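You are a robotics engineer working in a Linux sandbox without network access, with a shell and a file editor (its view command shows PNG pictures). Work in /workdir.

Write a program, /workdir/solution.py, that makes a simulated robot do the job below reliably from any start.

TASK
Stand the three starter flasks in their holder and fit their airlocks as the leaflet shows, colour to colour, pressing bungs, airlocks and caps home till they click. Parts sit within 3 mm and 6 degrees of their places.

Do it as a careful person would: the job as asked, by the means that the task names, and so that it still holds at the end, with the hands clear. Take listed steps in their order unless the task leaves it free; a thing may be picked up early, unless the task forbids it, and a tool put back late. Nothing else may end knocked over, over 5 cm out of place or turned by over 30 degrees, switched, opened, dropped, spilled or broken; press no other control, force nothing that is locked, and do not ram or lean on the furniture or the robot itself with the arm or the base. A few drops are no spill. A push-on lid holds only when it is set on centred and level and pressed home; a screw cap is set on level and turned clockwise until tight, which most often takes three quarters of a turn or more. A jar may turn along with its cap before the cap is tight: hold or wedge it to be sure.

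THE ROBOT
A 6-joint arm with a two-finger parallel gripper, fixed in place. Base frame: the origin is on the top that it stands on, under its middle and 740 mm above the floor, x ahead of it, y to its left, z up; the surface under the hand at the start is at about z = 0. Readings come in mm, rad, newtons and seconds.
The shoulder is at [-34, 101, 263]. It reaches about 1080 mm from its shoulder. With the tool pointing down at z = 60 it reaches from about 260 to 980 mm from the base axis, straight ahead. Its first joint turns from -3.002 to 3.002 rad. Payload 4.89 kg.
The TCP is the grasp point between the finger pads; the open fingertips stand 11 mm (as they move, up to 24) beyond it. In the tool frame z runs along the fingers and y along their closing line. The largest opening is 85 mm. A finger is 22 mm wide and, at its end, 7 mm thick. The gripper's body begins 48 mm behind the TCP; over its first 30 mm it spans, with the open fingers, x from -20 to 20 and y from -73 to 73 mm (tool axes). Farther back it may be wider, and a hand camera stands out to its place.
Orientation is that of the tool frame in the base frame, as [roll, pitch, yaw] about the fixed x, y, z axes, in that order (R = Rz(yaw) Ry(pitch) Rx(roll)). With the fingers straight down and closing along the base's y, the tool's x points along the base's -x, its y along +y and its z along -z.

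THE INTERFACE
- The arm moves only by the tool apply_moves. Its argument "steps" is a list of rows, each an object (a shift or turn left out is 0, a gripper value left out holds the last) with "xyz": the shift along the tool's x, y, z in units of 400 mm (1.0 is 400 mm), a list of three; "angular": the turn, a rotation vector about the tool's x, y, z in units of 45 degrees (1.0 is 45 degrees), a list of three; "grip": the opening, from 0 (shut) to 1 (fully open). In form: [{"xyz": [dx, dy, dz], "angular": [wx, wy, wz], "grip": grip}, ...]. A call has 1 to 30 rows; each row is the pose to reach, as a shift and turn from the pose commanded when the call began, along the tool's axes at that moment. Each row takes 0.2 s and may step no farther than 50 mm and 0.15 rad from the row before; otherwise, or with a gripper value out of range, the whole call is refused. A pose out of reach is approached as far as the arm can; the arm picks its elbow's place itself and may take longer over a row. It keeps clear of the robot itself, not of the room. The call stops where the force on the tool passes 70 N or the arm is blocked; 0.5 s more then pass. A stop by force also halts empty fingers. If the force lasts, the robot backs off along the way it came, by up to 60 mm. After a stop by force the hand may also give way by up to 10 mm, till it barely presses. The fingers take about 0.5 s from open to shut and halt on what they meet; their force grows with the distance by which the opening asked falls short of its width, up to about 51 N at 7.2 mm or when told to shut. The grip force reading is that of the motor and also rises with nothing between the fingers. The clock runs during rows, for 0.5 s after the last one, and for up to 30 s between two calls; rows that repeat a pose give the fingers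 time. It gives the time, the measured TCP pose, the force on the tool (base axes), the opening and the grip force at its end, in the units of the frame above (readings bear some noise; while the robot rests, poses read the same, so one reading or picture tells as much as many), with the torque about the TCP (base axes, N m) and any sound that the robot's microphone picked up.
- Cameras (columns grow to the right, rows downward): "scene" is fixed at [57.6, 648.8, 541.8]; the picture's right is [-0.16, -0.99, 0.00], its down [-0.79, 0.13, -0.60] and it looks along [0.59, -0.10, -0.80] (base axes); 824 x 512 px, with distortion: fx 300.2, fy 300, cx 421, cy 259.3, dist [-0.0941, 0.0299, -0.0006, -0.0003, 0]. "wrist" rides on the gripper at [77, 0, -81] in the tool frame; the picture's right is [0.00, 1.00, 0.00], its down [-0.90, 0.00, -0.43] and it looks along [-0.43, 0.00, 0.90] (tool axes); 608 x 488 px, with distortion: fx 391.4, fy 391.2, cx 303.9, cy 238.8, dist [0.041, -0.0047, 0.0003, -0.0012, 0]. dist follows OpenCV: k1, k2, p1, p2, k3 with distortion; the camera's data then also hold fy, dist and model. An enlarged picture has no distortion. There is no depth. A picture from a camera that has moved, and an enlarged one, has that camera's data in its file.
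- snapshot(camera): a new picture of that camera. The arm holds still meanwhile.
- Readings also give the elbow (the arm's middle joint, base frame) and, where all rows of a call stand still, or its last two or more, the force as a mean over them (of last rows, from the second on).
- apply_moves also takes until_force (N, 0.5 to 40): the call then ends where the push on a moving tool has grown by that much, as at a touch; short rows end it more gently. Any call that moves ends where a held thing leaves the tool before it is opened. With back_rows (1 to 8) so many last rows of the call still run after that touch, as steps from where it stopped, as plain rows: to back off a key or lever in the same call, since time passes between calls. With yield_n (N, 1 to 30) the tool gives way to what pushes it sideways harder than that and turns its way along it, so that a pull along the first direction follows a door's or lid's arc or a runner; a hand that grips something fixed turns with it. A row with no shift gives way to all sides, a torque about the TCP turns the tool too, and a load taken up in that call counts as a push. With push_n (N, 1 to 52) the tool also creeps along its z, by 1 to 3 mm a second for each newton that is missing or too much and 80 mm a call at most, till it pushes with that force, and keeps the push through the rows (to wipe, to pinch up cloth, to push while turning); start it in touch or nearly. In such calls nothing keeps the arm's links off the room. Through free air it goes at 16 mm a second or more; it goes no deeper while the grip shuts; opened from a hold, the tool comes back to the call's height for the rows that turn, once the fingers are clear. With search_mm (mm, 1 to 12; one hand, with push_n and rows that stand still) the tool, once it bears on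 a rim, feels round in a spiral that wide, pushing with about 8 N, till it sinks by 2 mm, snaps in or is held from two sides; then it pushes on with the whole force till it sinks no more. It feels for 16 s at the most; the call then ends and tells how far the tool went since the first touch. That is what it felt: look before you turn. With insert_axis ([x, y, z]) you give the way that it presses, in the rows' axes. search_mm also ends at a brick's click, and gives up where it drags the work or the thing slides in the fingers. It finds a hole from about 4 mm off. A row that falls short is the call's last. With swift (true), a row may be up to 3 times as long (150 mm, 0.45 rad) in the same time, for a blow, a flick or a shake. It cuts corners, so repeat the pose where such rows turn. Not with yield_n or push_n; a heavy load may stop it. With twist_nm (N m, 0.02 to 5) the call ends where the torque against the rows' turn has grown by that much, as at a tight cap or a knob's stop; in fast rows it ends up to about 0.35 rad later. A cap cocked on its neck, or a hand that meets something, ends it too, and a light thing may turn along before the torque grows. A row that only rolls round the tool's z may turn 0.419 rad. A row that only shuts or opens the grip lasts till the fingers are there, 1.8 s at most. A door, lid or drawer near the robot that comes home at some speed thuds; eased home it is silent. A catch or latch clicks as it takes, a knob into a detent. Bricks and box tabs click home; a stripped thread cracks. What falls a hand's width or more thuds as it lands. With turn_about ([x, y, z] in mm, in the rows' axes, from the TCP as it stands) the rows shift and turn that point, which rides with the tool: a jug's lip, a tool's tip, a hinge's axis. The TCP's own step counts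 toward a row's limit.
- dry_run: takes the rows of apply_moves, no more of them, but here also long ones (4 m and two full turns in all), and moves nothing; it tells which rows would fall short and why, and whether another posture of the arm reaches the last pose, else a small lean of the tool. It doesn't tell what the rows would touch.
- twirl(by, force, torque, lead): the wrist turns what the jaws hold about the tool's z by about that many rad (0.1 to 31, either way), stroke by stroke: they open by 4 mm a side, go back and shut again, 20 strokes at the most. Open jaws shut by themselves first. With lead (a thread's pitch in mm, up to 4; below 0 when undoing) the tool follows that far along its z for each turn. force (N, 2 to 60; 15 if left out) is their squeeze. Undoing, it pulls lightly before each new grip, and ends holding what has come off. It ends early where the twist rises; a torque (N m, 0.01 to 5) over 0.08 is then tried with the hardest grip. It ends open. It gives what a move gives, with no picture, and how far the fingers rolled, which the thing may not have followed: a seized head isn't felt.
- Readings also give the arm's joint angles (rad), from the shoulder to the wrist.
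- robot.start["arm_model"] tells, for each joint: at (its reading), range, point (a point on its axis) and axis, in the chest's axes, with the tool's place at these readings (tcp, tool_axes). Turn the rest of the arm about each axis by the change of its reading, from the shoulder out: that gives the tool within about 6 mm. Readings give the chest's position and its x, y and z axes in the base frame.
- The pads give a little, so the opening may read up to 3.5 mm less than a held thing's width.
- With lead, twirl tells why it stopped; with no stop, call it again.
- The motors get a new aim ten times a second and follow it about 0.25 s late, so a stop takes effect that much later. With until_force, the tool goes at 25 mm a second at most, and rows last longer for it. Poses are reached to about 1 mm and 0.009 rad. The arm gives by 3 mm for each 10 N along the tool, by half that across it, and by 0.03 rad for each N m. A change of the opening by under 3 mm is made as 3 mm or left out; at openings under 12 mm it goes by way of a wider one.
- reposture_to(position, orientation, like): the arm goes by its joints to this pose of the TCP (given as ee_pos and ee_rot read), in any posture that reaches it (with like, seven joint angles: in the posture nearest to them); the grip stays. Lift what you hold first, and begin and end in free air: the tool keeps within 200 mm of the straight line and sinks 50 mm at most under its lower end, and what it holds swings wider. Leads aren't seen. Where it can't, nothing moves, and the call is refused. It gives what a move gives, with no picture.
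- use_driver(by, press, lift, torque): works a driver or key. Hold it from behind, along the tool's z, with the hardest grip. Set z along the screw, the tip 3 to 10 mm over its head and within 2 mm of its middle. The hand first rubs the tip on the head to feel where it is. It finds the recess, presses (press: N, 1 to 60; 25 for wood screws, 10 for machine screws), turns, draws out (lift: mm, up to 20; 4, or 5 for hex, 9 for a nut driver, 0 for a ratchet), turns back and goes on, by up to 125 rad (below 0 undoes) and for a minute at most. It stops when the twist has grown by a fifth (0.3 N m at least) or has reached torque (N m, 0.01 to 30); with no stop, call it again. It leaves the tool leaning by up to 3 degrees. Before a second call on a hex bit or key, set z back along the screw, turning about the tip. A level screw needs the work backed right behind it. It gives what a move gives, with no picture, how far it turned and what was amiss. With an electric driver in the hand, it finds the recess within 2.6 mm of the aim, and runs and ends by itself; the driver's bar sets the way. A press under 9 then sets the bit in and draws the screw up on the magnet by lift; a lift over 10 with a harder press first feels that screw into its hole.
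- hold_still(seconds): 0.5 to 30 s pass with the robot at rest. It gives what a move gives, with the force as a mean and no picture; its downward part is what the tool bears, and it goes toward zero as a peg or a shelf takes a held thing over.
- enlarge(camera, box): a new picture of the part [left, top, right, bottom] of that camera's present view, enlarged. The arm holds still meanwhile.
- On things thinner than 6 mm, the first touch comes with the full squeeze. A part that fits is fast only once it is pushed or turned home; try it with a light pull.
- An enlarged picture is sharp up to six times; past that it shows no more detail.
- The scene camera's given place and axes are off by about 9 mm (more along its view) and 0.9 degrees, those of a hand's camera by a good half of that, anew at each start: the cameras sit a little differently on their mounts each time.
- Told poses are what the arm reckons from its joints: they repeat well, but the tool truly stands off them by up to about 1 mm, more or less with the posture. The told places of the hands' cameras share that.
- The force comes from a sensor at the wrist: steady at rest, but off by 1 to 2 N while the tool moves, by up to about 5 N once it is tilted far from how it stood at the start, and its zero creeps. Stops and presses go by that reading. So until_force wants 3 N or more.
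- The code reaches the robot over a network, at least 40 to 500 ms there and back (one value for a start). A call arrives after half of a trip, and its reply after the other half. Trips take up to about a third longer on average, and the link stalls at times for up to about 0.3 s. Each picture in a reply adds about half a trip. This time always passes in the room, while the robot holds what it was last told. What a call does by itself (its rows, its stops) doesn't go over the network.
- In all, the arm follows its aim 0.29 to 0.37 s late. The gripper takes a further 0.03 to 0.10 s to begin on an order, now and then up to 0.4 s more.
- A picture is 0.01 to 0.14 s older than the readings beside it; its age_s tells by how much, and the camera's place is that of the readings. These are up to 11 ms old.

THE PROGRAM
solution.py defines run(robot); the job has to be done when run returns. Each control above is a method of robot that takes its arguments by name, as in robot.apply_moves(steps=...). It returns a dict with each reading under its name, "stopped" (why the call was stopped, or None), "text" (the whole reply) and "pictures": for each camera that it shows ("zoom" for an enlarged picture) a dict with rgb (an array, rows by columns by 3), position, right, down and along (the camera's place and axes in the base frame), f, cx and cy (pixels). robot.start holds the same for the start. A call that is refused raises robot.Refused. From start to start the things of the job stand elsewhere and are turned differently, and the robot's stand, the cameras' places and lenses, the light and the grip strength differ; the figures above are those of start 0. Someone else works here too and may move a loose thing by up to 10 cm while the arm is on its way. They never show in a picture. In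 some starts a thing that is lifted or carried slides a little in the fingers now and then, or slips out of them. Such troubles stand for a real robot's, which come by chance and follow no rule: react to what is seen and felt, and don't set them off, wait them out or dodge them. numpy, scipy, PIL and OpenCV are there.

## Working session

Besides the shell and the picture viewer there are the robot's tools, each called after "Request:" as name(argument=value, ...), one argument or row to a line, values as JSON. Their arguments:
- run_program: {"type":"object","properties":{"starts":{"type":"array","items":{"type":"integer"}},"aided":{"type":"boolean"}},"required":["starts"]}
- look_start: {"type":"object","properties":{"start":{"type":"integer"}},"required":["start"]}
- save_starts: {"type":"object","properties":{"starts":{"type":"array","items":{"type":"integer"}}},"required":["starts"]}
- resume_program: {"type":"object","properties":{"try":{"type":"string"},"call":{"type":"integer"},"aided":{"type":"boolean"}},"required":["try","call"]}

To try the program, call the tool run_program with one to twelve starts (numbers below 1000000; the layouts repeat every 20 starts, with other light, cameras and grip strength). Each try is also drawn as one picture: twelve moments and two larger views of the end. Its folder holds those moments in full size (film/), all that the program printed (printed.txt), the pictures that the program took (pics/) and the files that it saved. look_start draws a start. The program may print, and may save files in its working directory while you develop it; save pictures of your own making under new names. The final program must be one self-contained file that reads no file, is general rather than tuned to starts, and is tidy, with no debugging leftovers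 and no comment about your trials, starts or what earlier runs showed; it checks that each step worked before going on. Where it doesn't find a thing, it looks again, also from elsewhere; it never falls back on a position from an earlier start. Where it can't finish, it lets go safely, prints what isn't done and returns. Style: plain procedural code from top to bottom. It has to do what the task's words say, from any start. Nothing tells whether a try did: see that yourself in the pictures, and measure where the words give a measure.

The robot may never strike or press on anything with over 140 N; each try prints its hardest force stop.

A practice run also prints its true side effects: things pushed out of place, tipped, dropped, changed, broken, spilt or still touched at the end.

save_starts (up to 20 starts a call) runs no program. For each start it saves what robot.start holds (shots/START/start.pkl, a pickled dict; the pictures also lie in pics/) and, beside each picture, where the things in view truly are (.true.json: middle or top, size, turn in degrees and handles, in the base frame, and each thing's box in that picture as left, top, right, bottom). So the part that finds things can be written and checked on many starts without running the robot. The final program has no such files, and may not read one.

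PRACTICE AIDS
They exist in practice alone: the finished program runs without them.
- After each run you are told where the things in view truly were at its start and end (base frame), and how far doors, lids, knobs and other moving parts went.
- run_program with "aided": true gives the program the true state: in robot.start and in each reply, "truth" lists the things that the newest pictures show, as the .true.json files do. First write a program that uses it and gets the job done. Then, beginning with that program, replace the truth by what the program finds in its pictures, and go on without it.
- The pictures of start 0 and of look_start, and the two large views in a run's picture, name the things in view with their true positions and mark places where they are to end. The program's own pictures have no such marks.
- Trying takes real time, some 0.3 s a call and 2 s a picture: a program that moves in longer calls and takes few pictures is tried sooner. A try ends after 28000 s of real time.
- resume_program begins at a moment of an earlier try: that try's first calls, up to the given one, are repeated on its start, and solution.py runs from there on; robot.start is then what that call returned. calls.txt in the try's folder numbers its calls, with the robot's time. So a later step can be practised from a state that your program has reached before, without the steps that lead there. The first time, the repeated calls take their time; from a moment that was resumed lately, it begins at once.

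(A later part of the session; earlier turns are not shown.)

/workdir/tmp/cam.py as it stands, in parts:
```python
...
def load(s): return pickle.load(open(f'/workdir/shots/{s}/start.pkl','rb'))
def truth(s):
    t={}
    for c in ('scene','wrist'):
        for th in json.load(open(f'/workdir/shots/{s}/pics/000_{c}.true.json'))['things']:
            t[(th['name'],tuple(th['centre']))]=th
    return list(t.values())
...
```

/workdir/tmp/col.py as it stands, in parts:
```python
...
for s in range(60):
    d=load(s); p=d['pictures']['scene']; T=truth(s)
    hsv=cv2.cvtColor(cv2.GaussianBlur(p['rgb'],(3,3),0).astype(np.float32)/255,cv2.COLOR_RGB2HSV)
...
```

```bash
cd /workdir && cat > tmp/cmp.py <<'EOF'
import sys; sys.path.insert(0,'tmp')
from cam import *
for s in range(20):
    for k in (s,s+20,s+40):
        T={t['name']:t for t in truth(k)}
        print(k,[ (T[n]['centre'][:2] if n in T else None) for n in ('red taped flask','blue taped flask','red bung','blue banded airlock','airlock leaflet','airlock stand')])
EOF
python3 tmp/cmp.py
```

```text
0 [[358.0, 443.0], [355.0, 239.0], [307.0, 884.0], [197.0, 612.0], None, None]
20 [[358.0, 443.0], [355.0, 239.0], [307.0, 884.0], [197.0, 611.0], None, None]
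40 [[356.0, 444.0], [353.0, 239.0], [305.0, 884.0], [195.0, 612.0], None, None]
1 [[1093.0, -148.0], [771.0, -21.0], [398.0, -164.0], [521.0, -318.0], None, None]
21 [[1093.0, -148.0], [771.0, -21.0], [398.0, -164.0], [521.0, -318.0], None, None]
41 [[1093.0, -148.0], [771.0, -21.0], [398.0, -164.0], [521.0, -318.0], None, None]
2 [[479.0, -273.0], [125.0, -193.0], [576.0, -8.0], [476.0, -24.0], [429.0, 198.0], None]
22 [[479.0, -273.0], [125.0, -193.0], [576.0, -8.0], [476.0, -24.0], [429.0, 191.0], None]
42 [[479.0, -273.0], [125.0, -193.0], [576.0, -9.0], [476.0, -24.0], [429.0, 198.0], None]
3 [[322.0, 475.0], [75.0, 220.0], [134.0, 807.0], [193.0, 609.0], None, [28.0, 795.0]]
23 [[322.0, 475.0], [75.0, 220.0], [134.0, 807.0], [193.0, 609.0], None, None]
43 [[322.0, 475.0], [75.0, 220.0], [134.0, 807.0], [193.0, 609.0], None, [28.0, 795.0]]
4 [[1006.0, -309.0], [1009.0, -155.0], [526.0, -82.0], [448.0, -367.0], None, None]
24 [[1006.0, -309.0], [1009.0, -155.0], [526.0, -82.0], [448.0, -367.0], None, None]
44 [[1006.0, -309.0], [1009.0, -155.0], [526.0, -82.0], [448.0, -367.0], None, None]
5 [[297.0, 402.0], [-8.0, 421.0], [29.0, 681.0], [123.0, 881.0], [-195.0, 521.0], None]
25 [[297.0, 402.0], [-8.0, 421.0], [29.0, 681.0], [123.0, 881.0], None, None]
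45 [[297.0, 402.0], [-8.0, 421.0], [29.0, 681.0], [123.0, 881.0], None, [-22.0, 845.0]]
6 [[333.0, 206.0], [287.0, 358.0], [204.0, 798.0], [-49.0, 657.0], [-193.0, 525.0], None]
26 [[333.0, 206.0], [287.0, 358.0], [204.0, 798.0], [-49.0, 657.0], None, None]
46 [[331.0, 206.0], [285.0, 358.0], [202.0, 798.0], [-50.0, 657.0], None, None]
7 [[281.0, 426.0], [-5.0, 458.0], [230.0, 573.0], [18.0, 599.0], [-182.0, 436.0], None]
27 [[281.0, 426.0], [-5.0, 458.0], [230.0, 573.0], [18.0, 599.0], None, None]
47 [[281.0, 426.0], [-5.0, 458.0], [230.0, 573.0], [18.0, 599.0], [-182.0, 436.0], None]
8 [[380.0, 250.0], [162.0, 291.0], [140.0, 661.0], [422.0, 728.0], [-80.0, 572.0], None]
28 [[379.0, 250.0], [161.0, 291.0], [138.0, 661.0], [420.0, 728.0], None, None]
48 [[379.0, 250.0], [161.0, 291.0], [138.0, 661.0], [420.0, 728.0], None, None]
9 [[904.0, -85.0], [1069.0, -354.0], [653.0, -303.0], [924.0, -418.0], None, [555.0, -422.0]]
29 [[904.0, -85.0], [1069.0, -354.0], [653.0, -303.0], [924.0, -418.0], None, None]
49 [[904.0, -85.0], [1069.0, -354.0], [653.0, -303.0], [924.0, -418.0], None, None]
10 [[302.0, 443.0], [132.0, 177.0], [104.0, 769.0], [306.0, 764.0], None, None]
30 [[304.0, 443.0], [134.0, 177.0], [105.0, 769.0], [308.0, 764.0], None, None]
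50 [[304.0, 443.0], [134.0, 177.0], [105.0, 769.0], [308.0, 764.0], [-191.0, 473.0], None]
11 [[346.0, 290.0], [91.0, 414.0], [275.0, 769.0], [167.0, 626.0], [-86.0, 542.0], None]
31 [[346.0, 290.0], [91.0, 414.0], [275.0, 769.0], [167.0, 626.0], [-86.0, 542.0], None]
51 [[346.0, 290.0], [91.0, 414.0], [275.0, 769.0], [167.0, 626.0], [-86.0, 542.0], None]
12 [[379.0, -129.0], [109.0, -275.0], [501.0, -645.0], [328.0, -710.0], [592.0, -291.0], None]
32 [[379.0, -129.0], [109.0, -275.0], [501.0, -645.0], [328.0, -710.0], [592.0, -291.0], None]
52 [[379.0, -129.0], [109.0, -275.0], [501.0, -645.0], [327.0, -710.0], [592.0, -291.0], None]
13 [[454.0, -373.0], [249.0, -245.0], [680.0, -389.0], [806.0, -90.0], [487.0, 129.0], None]
33 [[454.0, -373.0], [249.0, -245.0], [680.0, -389.0], [806.0, -90.0], [487.0, 129.0], None]
53 [[454.0, -373.0], [249.0, -245.0], [680.0, -389.0], [806.0, -90.0], [487.0, 129.0], None]
14 [[280.0, 293.0], [126.0, 236.0], [75.0, 934.0], [32.0, 766.0], [-179.0, 493.0], None]
34 [[280.0, 293.0], [126.0, 236.0], [75.0, 934.0], [32.0, 766.0], [-179.0, 493.0], None]
54 [[280.0, 293.0], [126.0, 236.0], [75.0, 934.0], [32.0, 766.0], [-179.0, 493.0], None]
15 [[447.0, 385.0], [267.0, 169.0], [185.0, 845.0], [352.0, 779.0], [-76.0, 520.0], None]
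35 [[447.0, 385.0], [267.0, 169.0], [185.0, 845.0], [352.0, 779.0], [-76.0, 520.0], None]
55 [[447.0, 385.0], [267.0, 169.0], [185.0, 845.0], [352.0, 779.0], [-76.0, 520.0], None]
16 [[373.0, 252.0], [52.0, 396.0], [71.0, 651.0], [237.0, 807.0], None, None]
36 [[373.0, 252.0], [52.0, 396.0], [71.0, 651.0], [237.0, 807.0], [-144.0, 507.0], None]
56 [[372.0, 252.0], [50.0, 396.0], [70.0, 651.0], [235.0, 807.0], None, None]
17 [[-6.0, 394.0], [-34.0, 225.0], [169.0, 875.0], [-11.0, 496.0], None, None]
37 [[-7.0, 394.0], [-35.0, 225.0], [168.0, 875.0], [-12.0, 496.0], None, None]
57 [[-6.0, 394.0], [-34.0, 225.0], [169.0, 875.0], [-11.0, 496.0], None, None]
18 [[298.0, 501.0], [134.0, 172.0], [46.0, 877.0], [363.0, 725.0], [-186.0, 449.0], None]
38 [[298.0, 501.0], [134.0, 172.0], [46.0, 877.0], [363.0, 725.0], [-186.0, 449.0], None]
58 [[298.0, 501.0], [134.0, 172.0], [46.0, 877.0], [363.0, 725.0], None, [-7.0, 744.0]]
19 [[184.0, 307.0], [56.0, 205.0], [434.0, 830.0], [204.0, 668.0], [-129.0, 464.0], None]
39 [[184.0, 307.0], [56.0, 206.0], [434.0, 830.0], [204.0, 668.0], [-129.0, 464.0], None]
59 [[184.0, 307.0], [56.0, 206.0], [434.0, 830.0], [204.0, 668.0], [-129.0, 464.0], None]
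```

```bash
cd /workdir && cat > tmp/seg.py <<'EOF'
import sys; sys.path.insert(0,'tmp')
from cam import *
def masks(rgb):
    x=cv2.GaussianBlur(rgb,(0,0),0.8).astype(np.float32)+2
    r,g,b=x[...,0],x[...,1],x[...,2]
    red=(r>1.75*g)&(g-b<0.25*(r-g))&(r>45)
    yellow=(g-b>1.7*(r-g))&(g>1.55*b)&(r>0.97*g)&(g>60)
    blue=(b>1.7*r)&(b>1.33*g)&(b>45)
    return dict(red=red,yellow=yellow,blue=blue)
if __name__=='__main__':
    ims=[]
    for s in map(int,sys.argv[1:]):
        p=load(s)['pictures']['scene']; m=masks(p['rgb'])
        im=(p['rgb'][:,:,::-1]*0.45).astype(np.uint8)
        im[m['red']]=(0,0,255); im[m['yellow']]=(0,255,255); im[m['blue']]=(255,80,0)
        cv2.putText(im,str(s),(10,30),0,1,(255,255,255),2)
        ims.append(im[:,100:724])
    cv2.imwrite('tmp/a.png',np.vstack([np.hstack(ims[i:i+3]) for i in range(0,len(ims),3)]))
EOF
python3 tmp/seg.py 9 19 26 49 50 59
```

```text
(no output)
```

View /workdir/tmp/a.png

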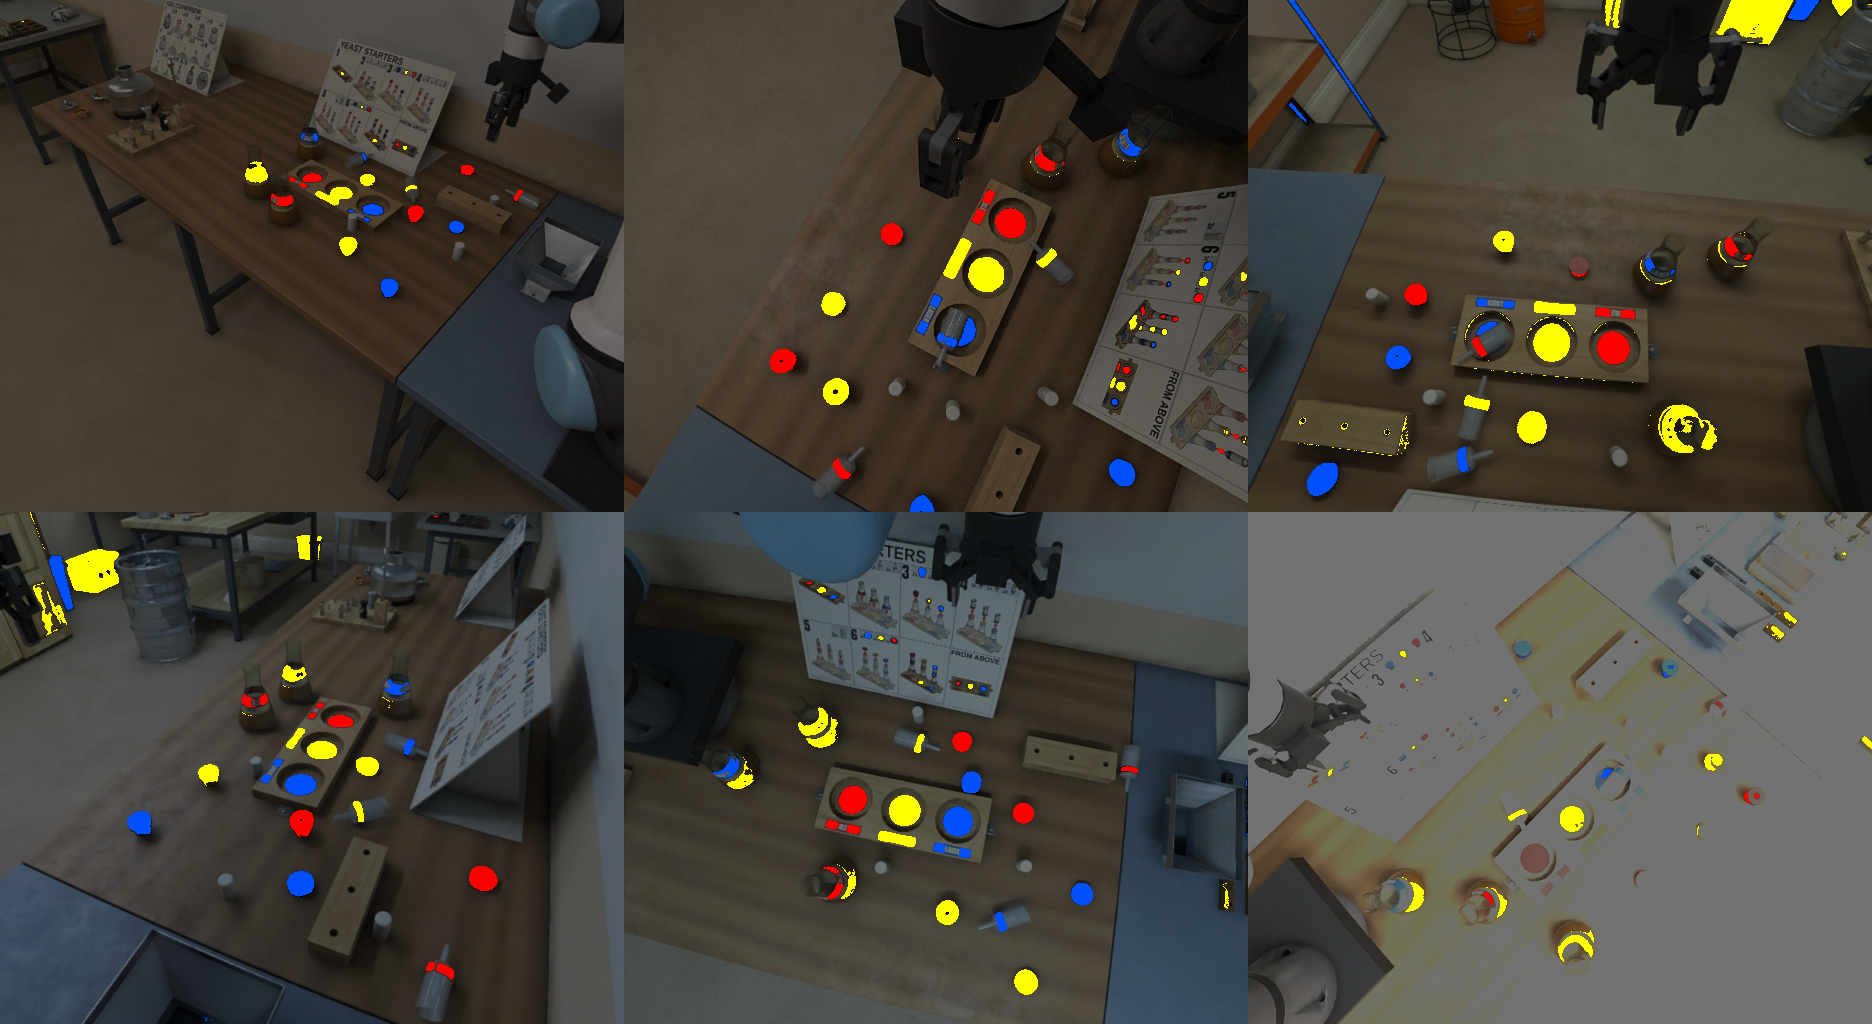

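```bash
cd /workdir && cat > tmp/w.py <<'EOF'
import sys; sys.path.insert(0,'tmp')
from cam import *
for name,cam,sz in (('a','wrist',(190,152)),('b','scene',(190,118))):
    ims=[]
    for s in range(60):
        im=cv2.resize(load(s)['pictures'][cam]['rgb'][:,:,::-1],sz,interpolation=cv2.INTER_AREA)
        cv2.putText(im,str(s),(3,15),0,.5,(255,0,255),2); ims.append(im)
    cv2.imwrite(f'tmp/{name}.png',np.vstack([np.hstack(ims[i:i+10]) for i in range(0,60,10)]))
EOF
python3 tmp/w.py
```

```text
(no output)
```

View /workdir/tmp/a.png

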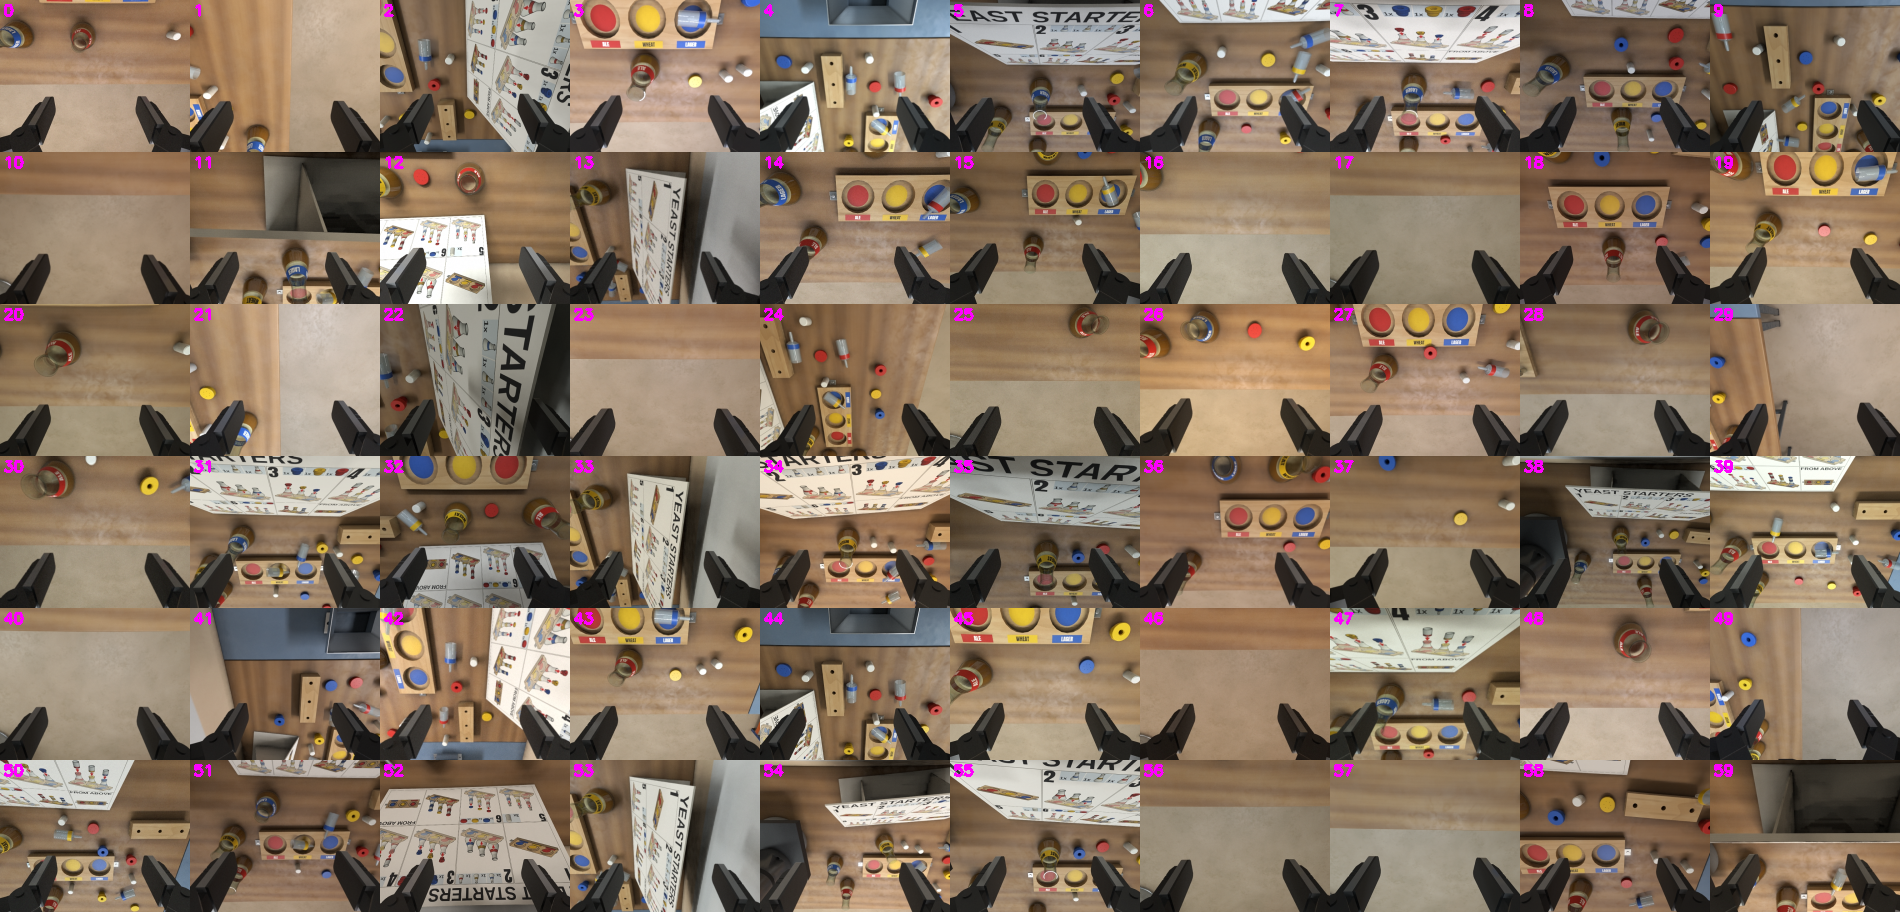

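View /workdir/tmp/b.png

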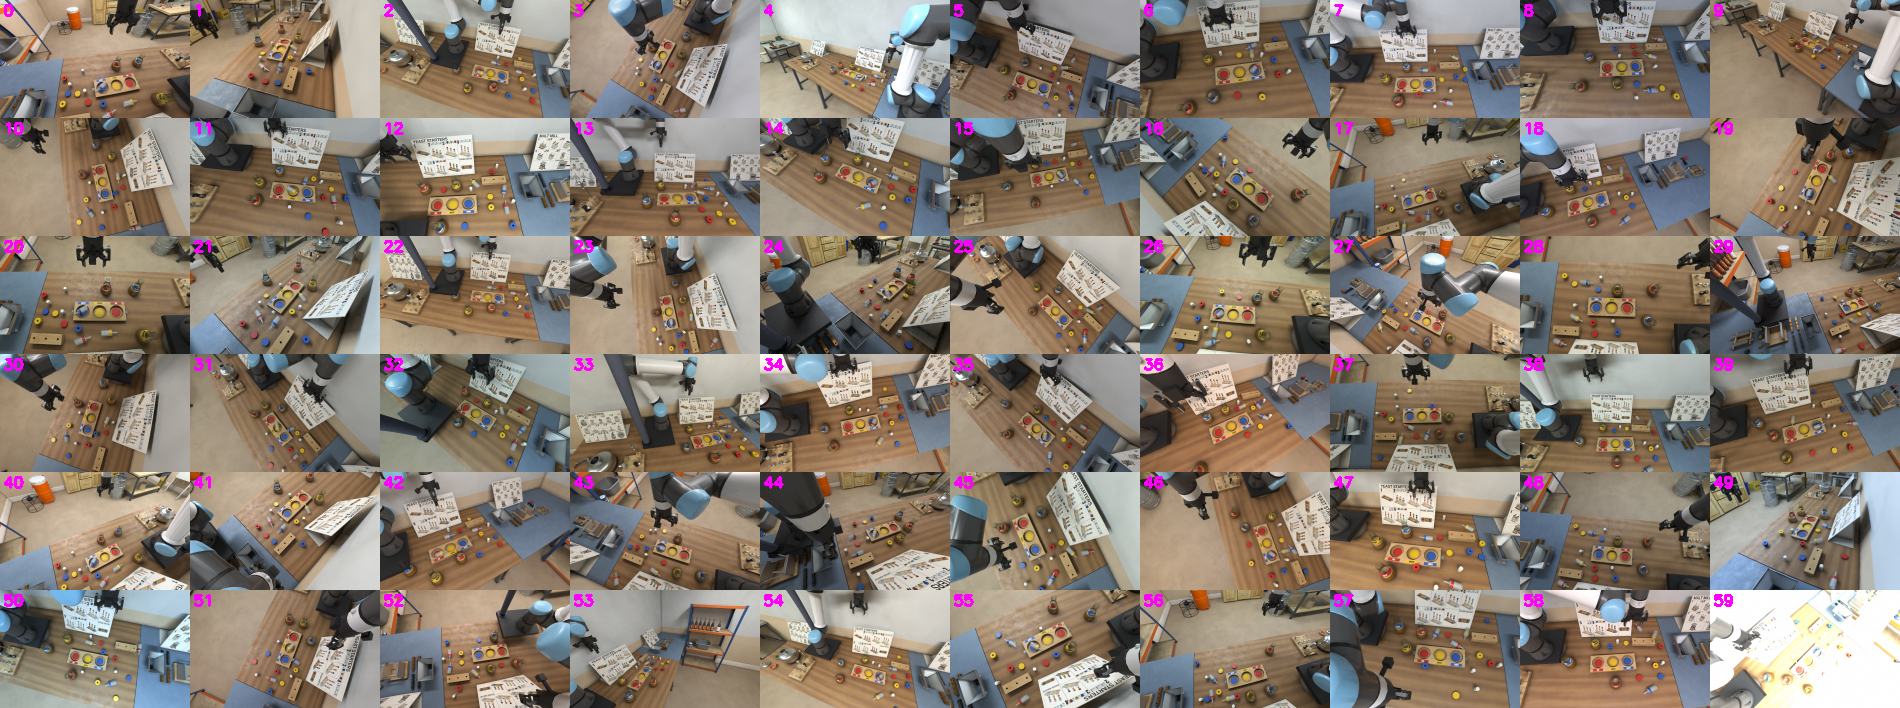

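```bash
mkdir -p /workdir/dev && cd /workdir && cat > dev/base0.py <<'EOF'
import time, pickle
import numpy as np, cv2
from scipy.spatial.transform import Rotation as Rot
UP=np.array([0,0,1.])
class S: pass
def hand(az,t):
    ca,sa,ct,st=np.cos(az),np.sin(az),np.cos(t),np.sin(t)
    return np.array([[-ct*ca,-sa,st*ca],[-ct*sa,ca,st*sa],[-st,0,-ct]])
def note(r):
    if 'ee_pos' in r:
        S.r=r; S.p=np.array(r['ee_pos'],float); S.R=Rot.from_euler('xyz',r['ee_rot']).as_matrix()
    return r
def sync():
    S.cp,S.cR=S.p.copy(),S.R.copy()
def begin(robot):
    S.robot=robot; note(robot.start); sync(); S.az=0.; S.t=0.; S.log=[]
def send(poses,grip=None,**kw):
    for i in range(0,len(poses),30):
        rows=[]
        for p,R in poses[i:i+30]:
            row={'xyz':(S.cR.T@(p-S.cp)/400).tolist(),'angular':(Rot.from_matrix(S.cR.T@R).as_rotvec()/(np.pi/4)).tolist()}
            if grip is not None: row['grip']=grip/85
            rows.append(row)
        r=note(S.robot.apply_moves(steps=rows,**kw))
        S.cp,S.cR=p.copy(),R.copy()
        if r['stopped']:
            print('STOP',r['stopped']); sync(); break
    return r
def go(p,az=None,t=None,step=45,grip=None,**kw):
    p=np.array(p,float); az=S.az if az is None else np.radians(az); t=S.t if t is None else np.radians(t)
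    n=int(max(1,np.ceil(np.linalg.norm(p-S.cp)/step),np.ceil(np.hypot(az-S.az,t-S.t)/0.135)))
    poses=[(S.cp+(p-S.cp)*s,hand(S.az+(az-S.az)*s,S.t+(t-S.t)*s)) for s in np.arange(1,n+1)/n]
    S.az,S.t=az,t
    return send(poses,grip,**kw)
def grip(w): return send([(S.cp,S.cR)],w)
def show(tag=''):
    r=S.r
    extra={k:v for k,v in r.items() if k not in ('text','time','ee_pos','ee_rot','wrist_force','torque','grip_width','grip_force','joint angles','elbow','chest position','chest axes','pictures','truth',"joints allow a turn about the tool's z of") and v is not None}
    print(tag,'t',r['time'],r['ee_pos'],'err',np.round(S.p-S.cp,1),np.round(Rot.from_matrix(S.R@S.cR.T).as_rotvec(),3),'F',r['wrist_force'],'T',r['torque'],'w',r['grip_width'],r['grip_force'],extra)
def snap(tag,box=None,cam='wrist'):
    r=S.robot.snapshot(camera=cam) if box is None else S.robot.enlarge(camera=cam,box=[int(b) for b in box])
    pic=list(r['pictures'].values())[0]
    S.log.append((tag,pic,S.p.copy(),S.R.copy(),r.get('truth')))
    pickle.dump(S.log,open('log.pkl','wb'))
    return pic
CAM=np.array([77,0,-81.]); CAMR=np.array([[0,1,0],[-0.9025,0,-0.4307],[-0.4307,0,0.9025]])
def pix(P):
    v=CAMR@(S.R.T@(np.array(P,float)-S.p)-CAM)
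    return np.array([304+391*v[0]/v[2],239+391*v[1]/v[2]]),v[2]
def zoom(tag,P,size):
    (u,v),d=pix(P); h=391*size/d/2
    return snap(tag,[max(0,u-h*1.24),max(0,v-h),min(608,u+h*1.24),min(488,v+h)])
def szoom(tag,P,size):
    c=S.robot.start['pictures']['scene']; v=np.array(P)-c['position']; d=v@c['along']
    x,y=v@c['right']/d,v@c['down']/d; r2=x*x+y*y; g=1+c['dist'][0]*r2+c['dist'][1]*r2*r2
    u,v=c['cx']+c['f']*x*g,c['cy']+c['f']*y*g; h=c['f']*size/d/2
    return snap(tag,[max(0,u-h*1.6),max(0,v-h),min(824,u+h*1.6),min(512,v+h)],'scene')
def view(P,dist,az,t):
    R=hand(np.radians(az),np.radians(t))
    d=R@(CAMR[2]-0.1*CAMR[1]); d/=np.linalg.norm(d)
    go(np.array(P)-d*dist-R@CAM,az,t)
EOF
cat > dev/e1.py <<'EOF'
def run(robot):
    begin(robot)
    go(S.p+[0,0,100]); go([250,500,400],20,0)
    H=np.array([258,530,10.])
    for az,t,d in ((20,-25,420),(90,-25,420),(90,5,400),(160,-25,420),(200,0,400),(90,-25,330)):
        view(H,d,az,t); show(); snap('holder')
    zoom('holder',H,120)
    go([250,520,330],90,0)
    for nm,P,sz in (('bung',[140,661,16],70),('cap',[376,642,6],70),('bell',[254,796,21],70),('air',[422,728,17],120)):
        for az,t in ((100,-25),(130,28)):
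            view(P,260,az,t); show(nm); zoom(nm,P,sz)
    go([380,600,330],90,0)
    for az,t in ((80,-25),(80,25)):
        view([380,250,70] if t<0 else [367,503,80],330,az,t); show('flask'); zoom('flask',[380,250,70] if t<0 else [367,503,80],170)
    go([450,600,200],90,0)
    for w in (85,60,41,30,20,0):
        go([450,540,45],60,0,grip=w); grip(w)
        go([450,540,5],step=4,until_force=5); show('touch %d'%w)
        go(S.p+[0,0,20]); sync()
    go([450,540,300])
EOF
cat dev/base0.py dev/e1.py > solution.py
```

```text
(no output)
```

```bash
cd /workdir && sed -i 's/go(\[450,600,200\],90,0)/go([480,400,250],160,0)/; s/go(\[450,540,45\],60,0,grip=w)/go([480,400,35],160,0,grip=w)/; s/go(\[450,540,5\]/go([480,400,5]/; s/go(\[450,540,300\])/go([480,400,300])/' dev/e1.py && cat dev/base0.py dev/e1.py > solution.py
```

```text
(no output)
```

Request:
run_program(
  starts=[8],
  aided=true,
)

```text
start 8: the program ran to its end; ended at 93 s after 63 calls; force stops 1, the hardest at 70 N; side effects: none; picture: runs/007_start8/film.png
truly, at the start (base frame, mm): red taped flask middle [380.0, 250.0, 70.0], turned 128.0 degrees; white airlock bell middle [459.0, 624.0, 21.0], turned -138.0 degrees; yellow taped flask middle [367.0, 503.0, 70.0], turned -70.0 degrees; white airlock bell middle [254.0, 796.0, 21.0], turned -71.0 degrees; blue taped flask middle [162.0, 291.0, 70.0], turned 110.0 degrees; white airlock bell middle [156.0, 526.0, 21.0], turned -86.0 degrees; red bung middle [140.0, 661.0, 16.0], turned 129.0 degrees; red banded airlock middle [-9.0, 883.0, 17.0], turned 166.0 degrees; red dust cap middle [62.0, 650.0, 6.0], turned 88.0 degrees; yellow bung middle [469.0, 899.0, 16.0], turned 46.0 degrees; yellow banded airlock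 middle [161.0, 779.0, 17.0], turned 161.0 degrees; yellow dust cap middle [413.0, 823.0, 6.0], turned -69.0 degrees; blue bung middle [83.0, 494.0, 16.0], turned -35.0 degrees; blue banded airlock middle [422.0, 728.0, 17.0], turned -93.0 degrees; blue dust cap middle [376.0, 642.0, 6.0], turned 82.0 degrees; airlock leaflet middle [-80.0, 572.0, 133.0], turned 89.0 degrees
truly, at the end (base frame, mm): red taped flask middle [380.0, 250.0, 70.0], turned 128.0 degrees; white airlock bell middle [459.0, 624.0, 21.0], turned -138.0 degrees; yellow taped flask middle [367.0, 503.0, 70.0], turned -70.0 degrees; white airlock bell middle [254.0, 796.0, 21.0], turned -71.0 degrees; blue taped flask middle [162.0, 291.0, 70.0], turned 110.0 degrees; white airlock bell middle [156.0, 526.0, 21.0], turned -86.0 degrees; red bung middle [140.0, 661.0, 16.0], turned 129.0 degrees; red banded airlock middle [-9.0, 883.0, 17.0], turned 166.0 degrees; red dust cap middle [62.0, 650.0, 6.0], turned 88.0 degrees; yellow bung middle [469.0, 899.0, 16.0], turned 46.0 degrees; yellow banded airlock middle [161.0, 779.0, 17.0], turned 161.0 degrees; yellow dust cap middle [413.0, 823.0, 6.0], turned -69.0 degrees; blue bung middle [83.0, 494.0, 16.0], turned -35.0 degrees; blue banded airlock middle [422.0, 728.0, 17.0], turned -93.0 degrees; blue dust cap middle [376.0, 642.0, 6.0], turned 82.0 degrees
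ped in row 6: the force on the tool changed by as much as was asked; the commanded pose now lies on the row's line, as far along as the tool got
touch 41 t 74.3 [479.7, 400.4, 22.2] err [0. 0. 0.] [0. 0. 0.] F [0.6, -0.6, 1.5] T [0.07, 0.07, 0.0] w 41.1 0.2 {'stopped': "stopped in row 6: the force on the tool changed by as much as was asked; the commanded pose now lies on the row's line, as far along as the tool got", 'stops so far': '1, the hardest at 70 N', 'stopped in row 6': "the force on the tool changed by as much as was asked; the commanded pose now lies on the row's line, as far along as the tool got"}
STOP stopped in row 5: the force on the tool changed by as much as was asked; the commanded pose now lies on the row's line, as far along as the tool got
touch 30 t 79.5 [480.5, 399.6, 23.3] err [0. 0. 0.] [0. 0. 0.] F [0.7, 0.3, 1.2] T [-0.07, 0.09, 0.0] w 29.9 0.2 {'stopped': "stopped in row 5: the force on the tool changed by as much as was asked; the commanded pose now lies on the row's line, as far along as the tool got", 'stops so far': '1, the hardest at 70 N', 'stopped in row 5': "the force on the tool changed by as much as was asked; the commanded pose now lies on the row's line, as far along as the tool got"}
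STOP stopped in row 5: the force on the tool changed by as much as was asked; the commanded pose now lies on the row's line, as far along as the tool got
touch 20 t 85.2 [480.3, 400.1, 24.1] err [0. 0. 0.] [0. 0. 0.] F [0.4, -0.3, 1.5] T [-0.03, 0.06, 0.0] w 20.0 0.0 {'stopped': "stopped in row 5: the force on the tool changed by as much as was asked; the commanded pose now lies on the row's line, as far along as the tool got", 'stops so far': '1, the hardest at 70 N', 'stopped in row 5': "the force on the tool changed by as much as was asked; the commanded pose now lies on the row's line, as far along as the tool got"}
STOP stopped in row 5: the force on the tool changed by as much as was asked; the commanded pose now lies on the row's line, as far along as the tool got
touch 0 t 90.2 [479.9, 400.3, 23.6] err [0. 0. 0.] [0. 0. 0.] F [0.8, -0.3, 1.7] T [0.04, 0.09, 0.01] w 0.0 36.0 {'stopped': "stopped in row 5: the force on the tool changed by as much as was asked; the commanded pose now lies on the row's line, as far along as the tool got", 'stops so far': '1, the hardest at 70 N', 'stopped in row 5': "the force on the tool changed by as much as was asked; the commanded pose now lies on the row's line, as far along as the tool got"}
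```

```bash
cd /workdir; cut -c1-330 runs/007_start8/printed.txt | sed 's/stopped in row.*//' | head -40; ls runs/007_start8/pics | tr '\n' ' '
```

```text
 t 4.8 [326.9, 555.5, 322.2] err [-0.3  0.3 -0.1] [-0.001 -0.002  0.002] F [0.4, -1.0, 0.2] T [0.14, 0.07, -0.07] w 85.3 0.2 {}
 t 8.0 [258.1, 603.6, 321.7] err [ 0.1 -0.  -0.6] [-0.001 -0.003  0.001] F [0.3, 0.2, 0.8] T [0.07, 0.06, -0.05] w 85.3 0.0 {}
 t 10.1 [257.7, 446.0, 298.8] err [-0.3  0.  -0.3] [ 0.002  0.002 -0.002] F [0.7, 0.1, 0.5] T [-0.02, 0.11, 0.01] w 85.3 0.0 {}
 t 13.4 [188.4, 555.3, 322.2] err [-0.4  0.1 -0.1] [-0.003 -0.003 -0.001] F [-0.1, 0.2, 1.1] T [0.02, 0.01, -0.04] w 85.3 0.1 {}
 t 16.1 [312.5, 550.4, 305.3] err [-0.5  0.4 -0. ] [-0.     0.005 -0.   ] F [0.0, -0.8, 0.9] T [0.1, 0.01, 0.0] w 85.3 0.1 {}
 t 20.3 [257.7, 595.2, 232.2] err [-0.3 -0.3 -0.5] [-0.002 -0.003 -0.002] F [0.4, -0.1, 1.2] T [0.11, 0.06, -0.05] w 85.3 0.1 {}
bung t 25.0 [129.4, 719.0, 168.9] err [-0.3 -0.2 -0.1] [-0.003 -0.004 -0.   ] F [0.4, 0.0, 1.0] T [0.09, 0.09, -0.06] w 85.3 0.0 {}
bung t 27.9 [194.9, 594.7, 155.3] err [-0.8  0.   0. ] [ 0.005 -0.     0.004] F [0.5, -0.1, -0.4] T [0.02, 0.1, 0.04] w 85.3 0.1 {}
cap t 30.7 [364.9, 699.8, 158.9] err [-0.8 -0.4 -0.1] [-0.001  0.005  0.001] F [-0.4, 0.1, 1.6] T [0.1, -0.03, 0.0] w 85.3 0.0 {}
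cap t 33.6 [431.1, 575.1, 145.3] err [-0.6 -0.6  0. ] [-0.002 -0.003  0.001] F [0.2, -0.1, 0.6] T [-0.03, 0.04, 0.03] w 85.3 0.1 {}
bell t 36.5 [268.2, 816.2, 168.9] err [ 24.5 -38.   -5.1] [0.125 0.025 0.074] F [0.3, 0.5, 0.5] T [-0.03, 0.06, -0.04] w 85.3 0.0 {'out of reach, approached as far as the arm can': 'row 7 (row 7: joint 3 at its end (1 is at the shoulder); short by 4.0 mm and 0.017 rad)'}
bell t 39.5 [342.9, 698.8, 139.0] err [ 33.2 -30.9 -21.3] [0.127 0.023 0.074] F [0.0, 0.0, -0.8] T [0.02, 0.08, 0.03] w 85.3 0.0 {}
air t 42.7 [440.5, 761.0, 153.8] err [ 28.8 -25.2 -16.2] [0.125 0.025 0.069] F [0.4, 0.0, 1.0] T [0.05, 0.08, -0.04] w 85.3 0.1 {}
air t 45.7 [515.2, 644.2, 123.0] err [ 37.5 -17.5 -33.3] [0.124 0.024 0.072] F [0.9, -0.4, -0.5] T [0.04, 0.18, 0.06] w 85.3 0.2 {}
flask t 50.7 [457.0, 277.2, 216.5] err [ 65.6 -37.3 -76.2] [0.13  0.03  0.073] F [0.2, 0.7, 0.8] T [-0.04, 0.04, -0.02] w 85.3 0.1 {}
flask t 53.3 [406.3, 337.9, 206.8] err [ 61.6 -38.5 -66.5] [0.122 0.028 0.074] F [0.8, -0.5, 0.1] T [0.06, 0.08, 0.08] w 85.3 0.1 {}
STOP 
STOP 
touch 85 t 62.4 [507.8, 397.0, 10.7] err [0. 0. 0.] [0. 0. 0.] F [-0.2, -0.7, 3.2] T [0.01, 0.02, 0.01] w 85.3 1.4 {'stopped': "
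STOP 
touch 60 t 68.5 [480.6, 399.4, 18.6] err [0. 0. 0.] [0. 0. 0.] F [-0.1, -0.1, 0.8] T [0.04, 0.0, 0.01] w 60.1 0.2 {'stopped': "
STOP 
touch 41 t 74.3 [479.7, 400.4, 22.2] err [0. 0. 0.] [0. 0. 0.] F [0.6, -0.6, 1.5] T [0.07, 0.07, 0.0] w 41.1 0.2 {'stopped': "
STOP 
touch 30 t 79.5 [480.5, 399.6, 23.3] err [0. 0. 0.] [0. 0. 0.] F [0.7, 0.3, 1.2] T [-0.07, 0.09, 0.0] w 29.9 0.2 {'stopped': "
STOP 
touch 20 t 85.2 [480.3, 400.1, 24.1] err [0. 0. 0.] [0. 0. 0.] F [0.4, -0.3, 1.5] T [-0.03, 0.06, 0.0] w 20.0 0.0 {'stopped': "
STOP 
touch 0 t 90.2 [479.9, 400.3, 23.6] err [0. 0. 0.] [0. 0. 0.] F [0.8, -0.3, 1.7] T [0.04, 0.09, 0.01] w 0.0 36.0 {'stopped': "
000_scene.json 000_scene.png 000_wrist.json 000_wrist.png 004_wrist.json 004_wrist.png 007_wrist.json 007_wrist.png 010_wrist.json 010_wrist.png 012_wrist.json 012_wrist.png 015_wrist.json 015_wrist.png 017_wrist.json 017_wrist.png 018_zoom.json 018_zoom.png 022_zoom.json 022_zoom.png 025_zoom.json 025_zoom.png 027_zoom.json 027_zoom.png 030_zoom.json 030_zoom.png 032_zoom.json 032_zoom.png 035_zoom.json 035_zoom.png 037_zoom.json 037_zoom.png 040_zoom.json 040_zoom.png 043_zoom.json 043_zoom.png 046_zoom.json 046_zoom.png 
```

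View /workdir/runs/007_start8/film.png

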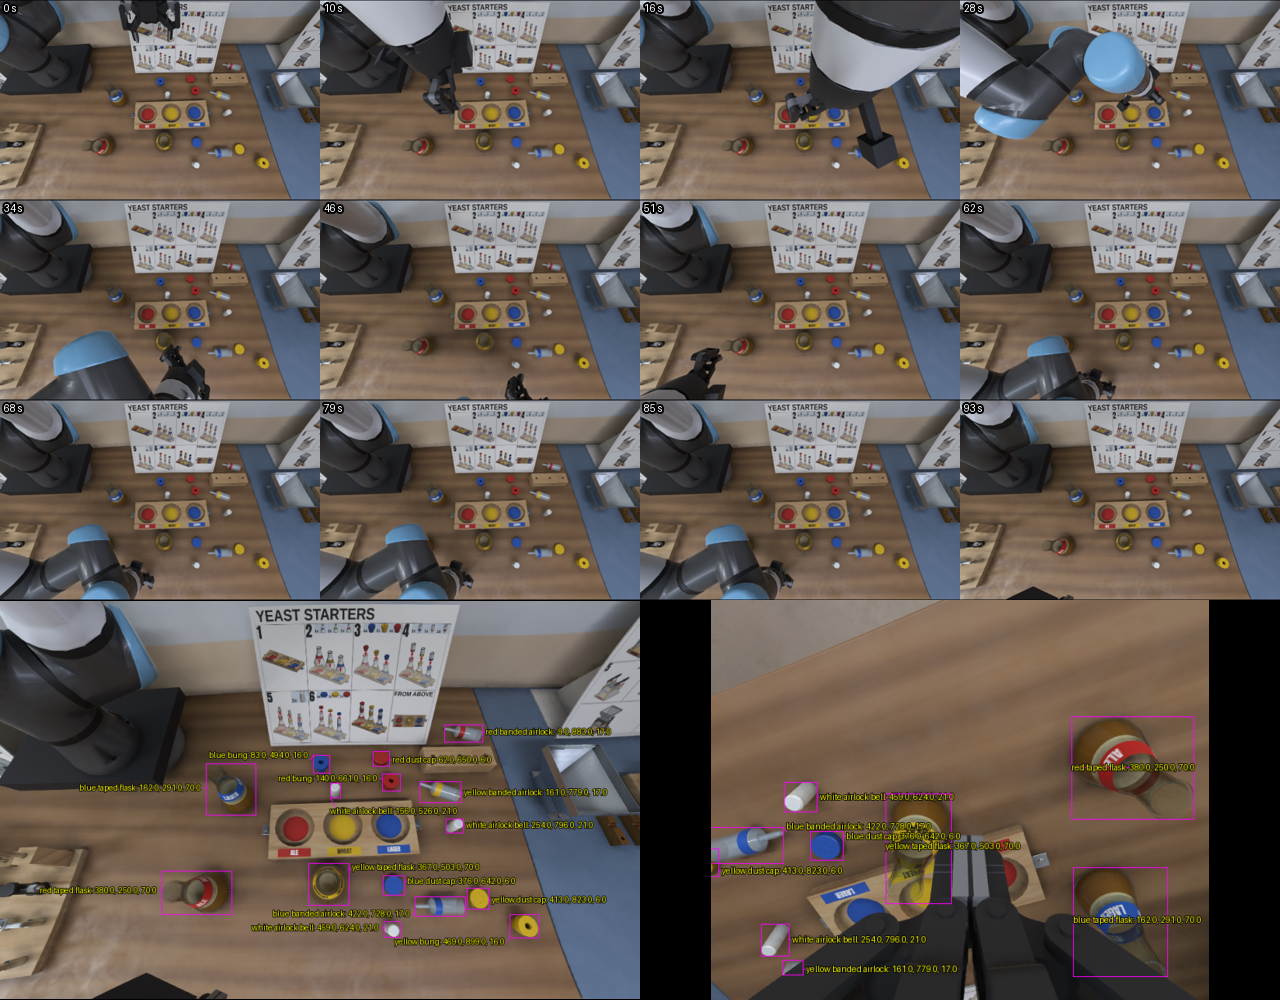

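```bash
cd /workdir && python3 -c "
import cv2,numpy as np,pickle
L=pickle.load(open('runs/007_start8/log.pkl','rb'))
ims=[]
for t,p,_,_,_ in L:
    im=np.zeros((488,608,3),np.uint8); a=p['rgb'][:,:,::-1]; im[:a.shape[0],:a.shape[1]]=a; ims.append(im)
print(len(ims))
def m(l): return np.vstack([np.hstack(l[i:i+3]) for i in range(0,len(l),3)])
cv2.imwrite('tmp/a.png',m(ims[:6])); cv2.imwrite('tmp/b.png',m(ims[6:15]))
"
```

```text
17
```

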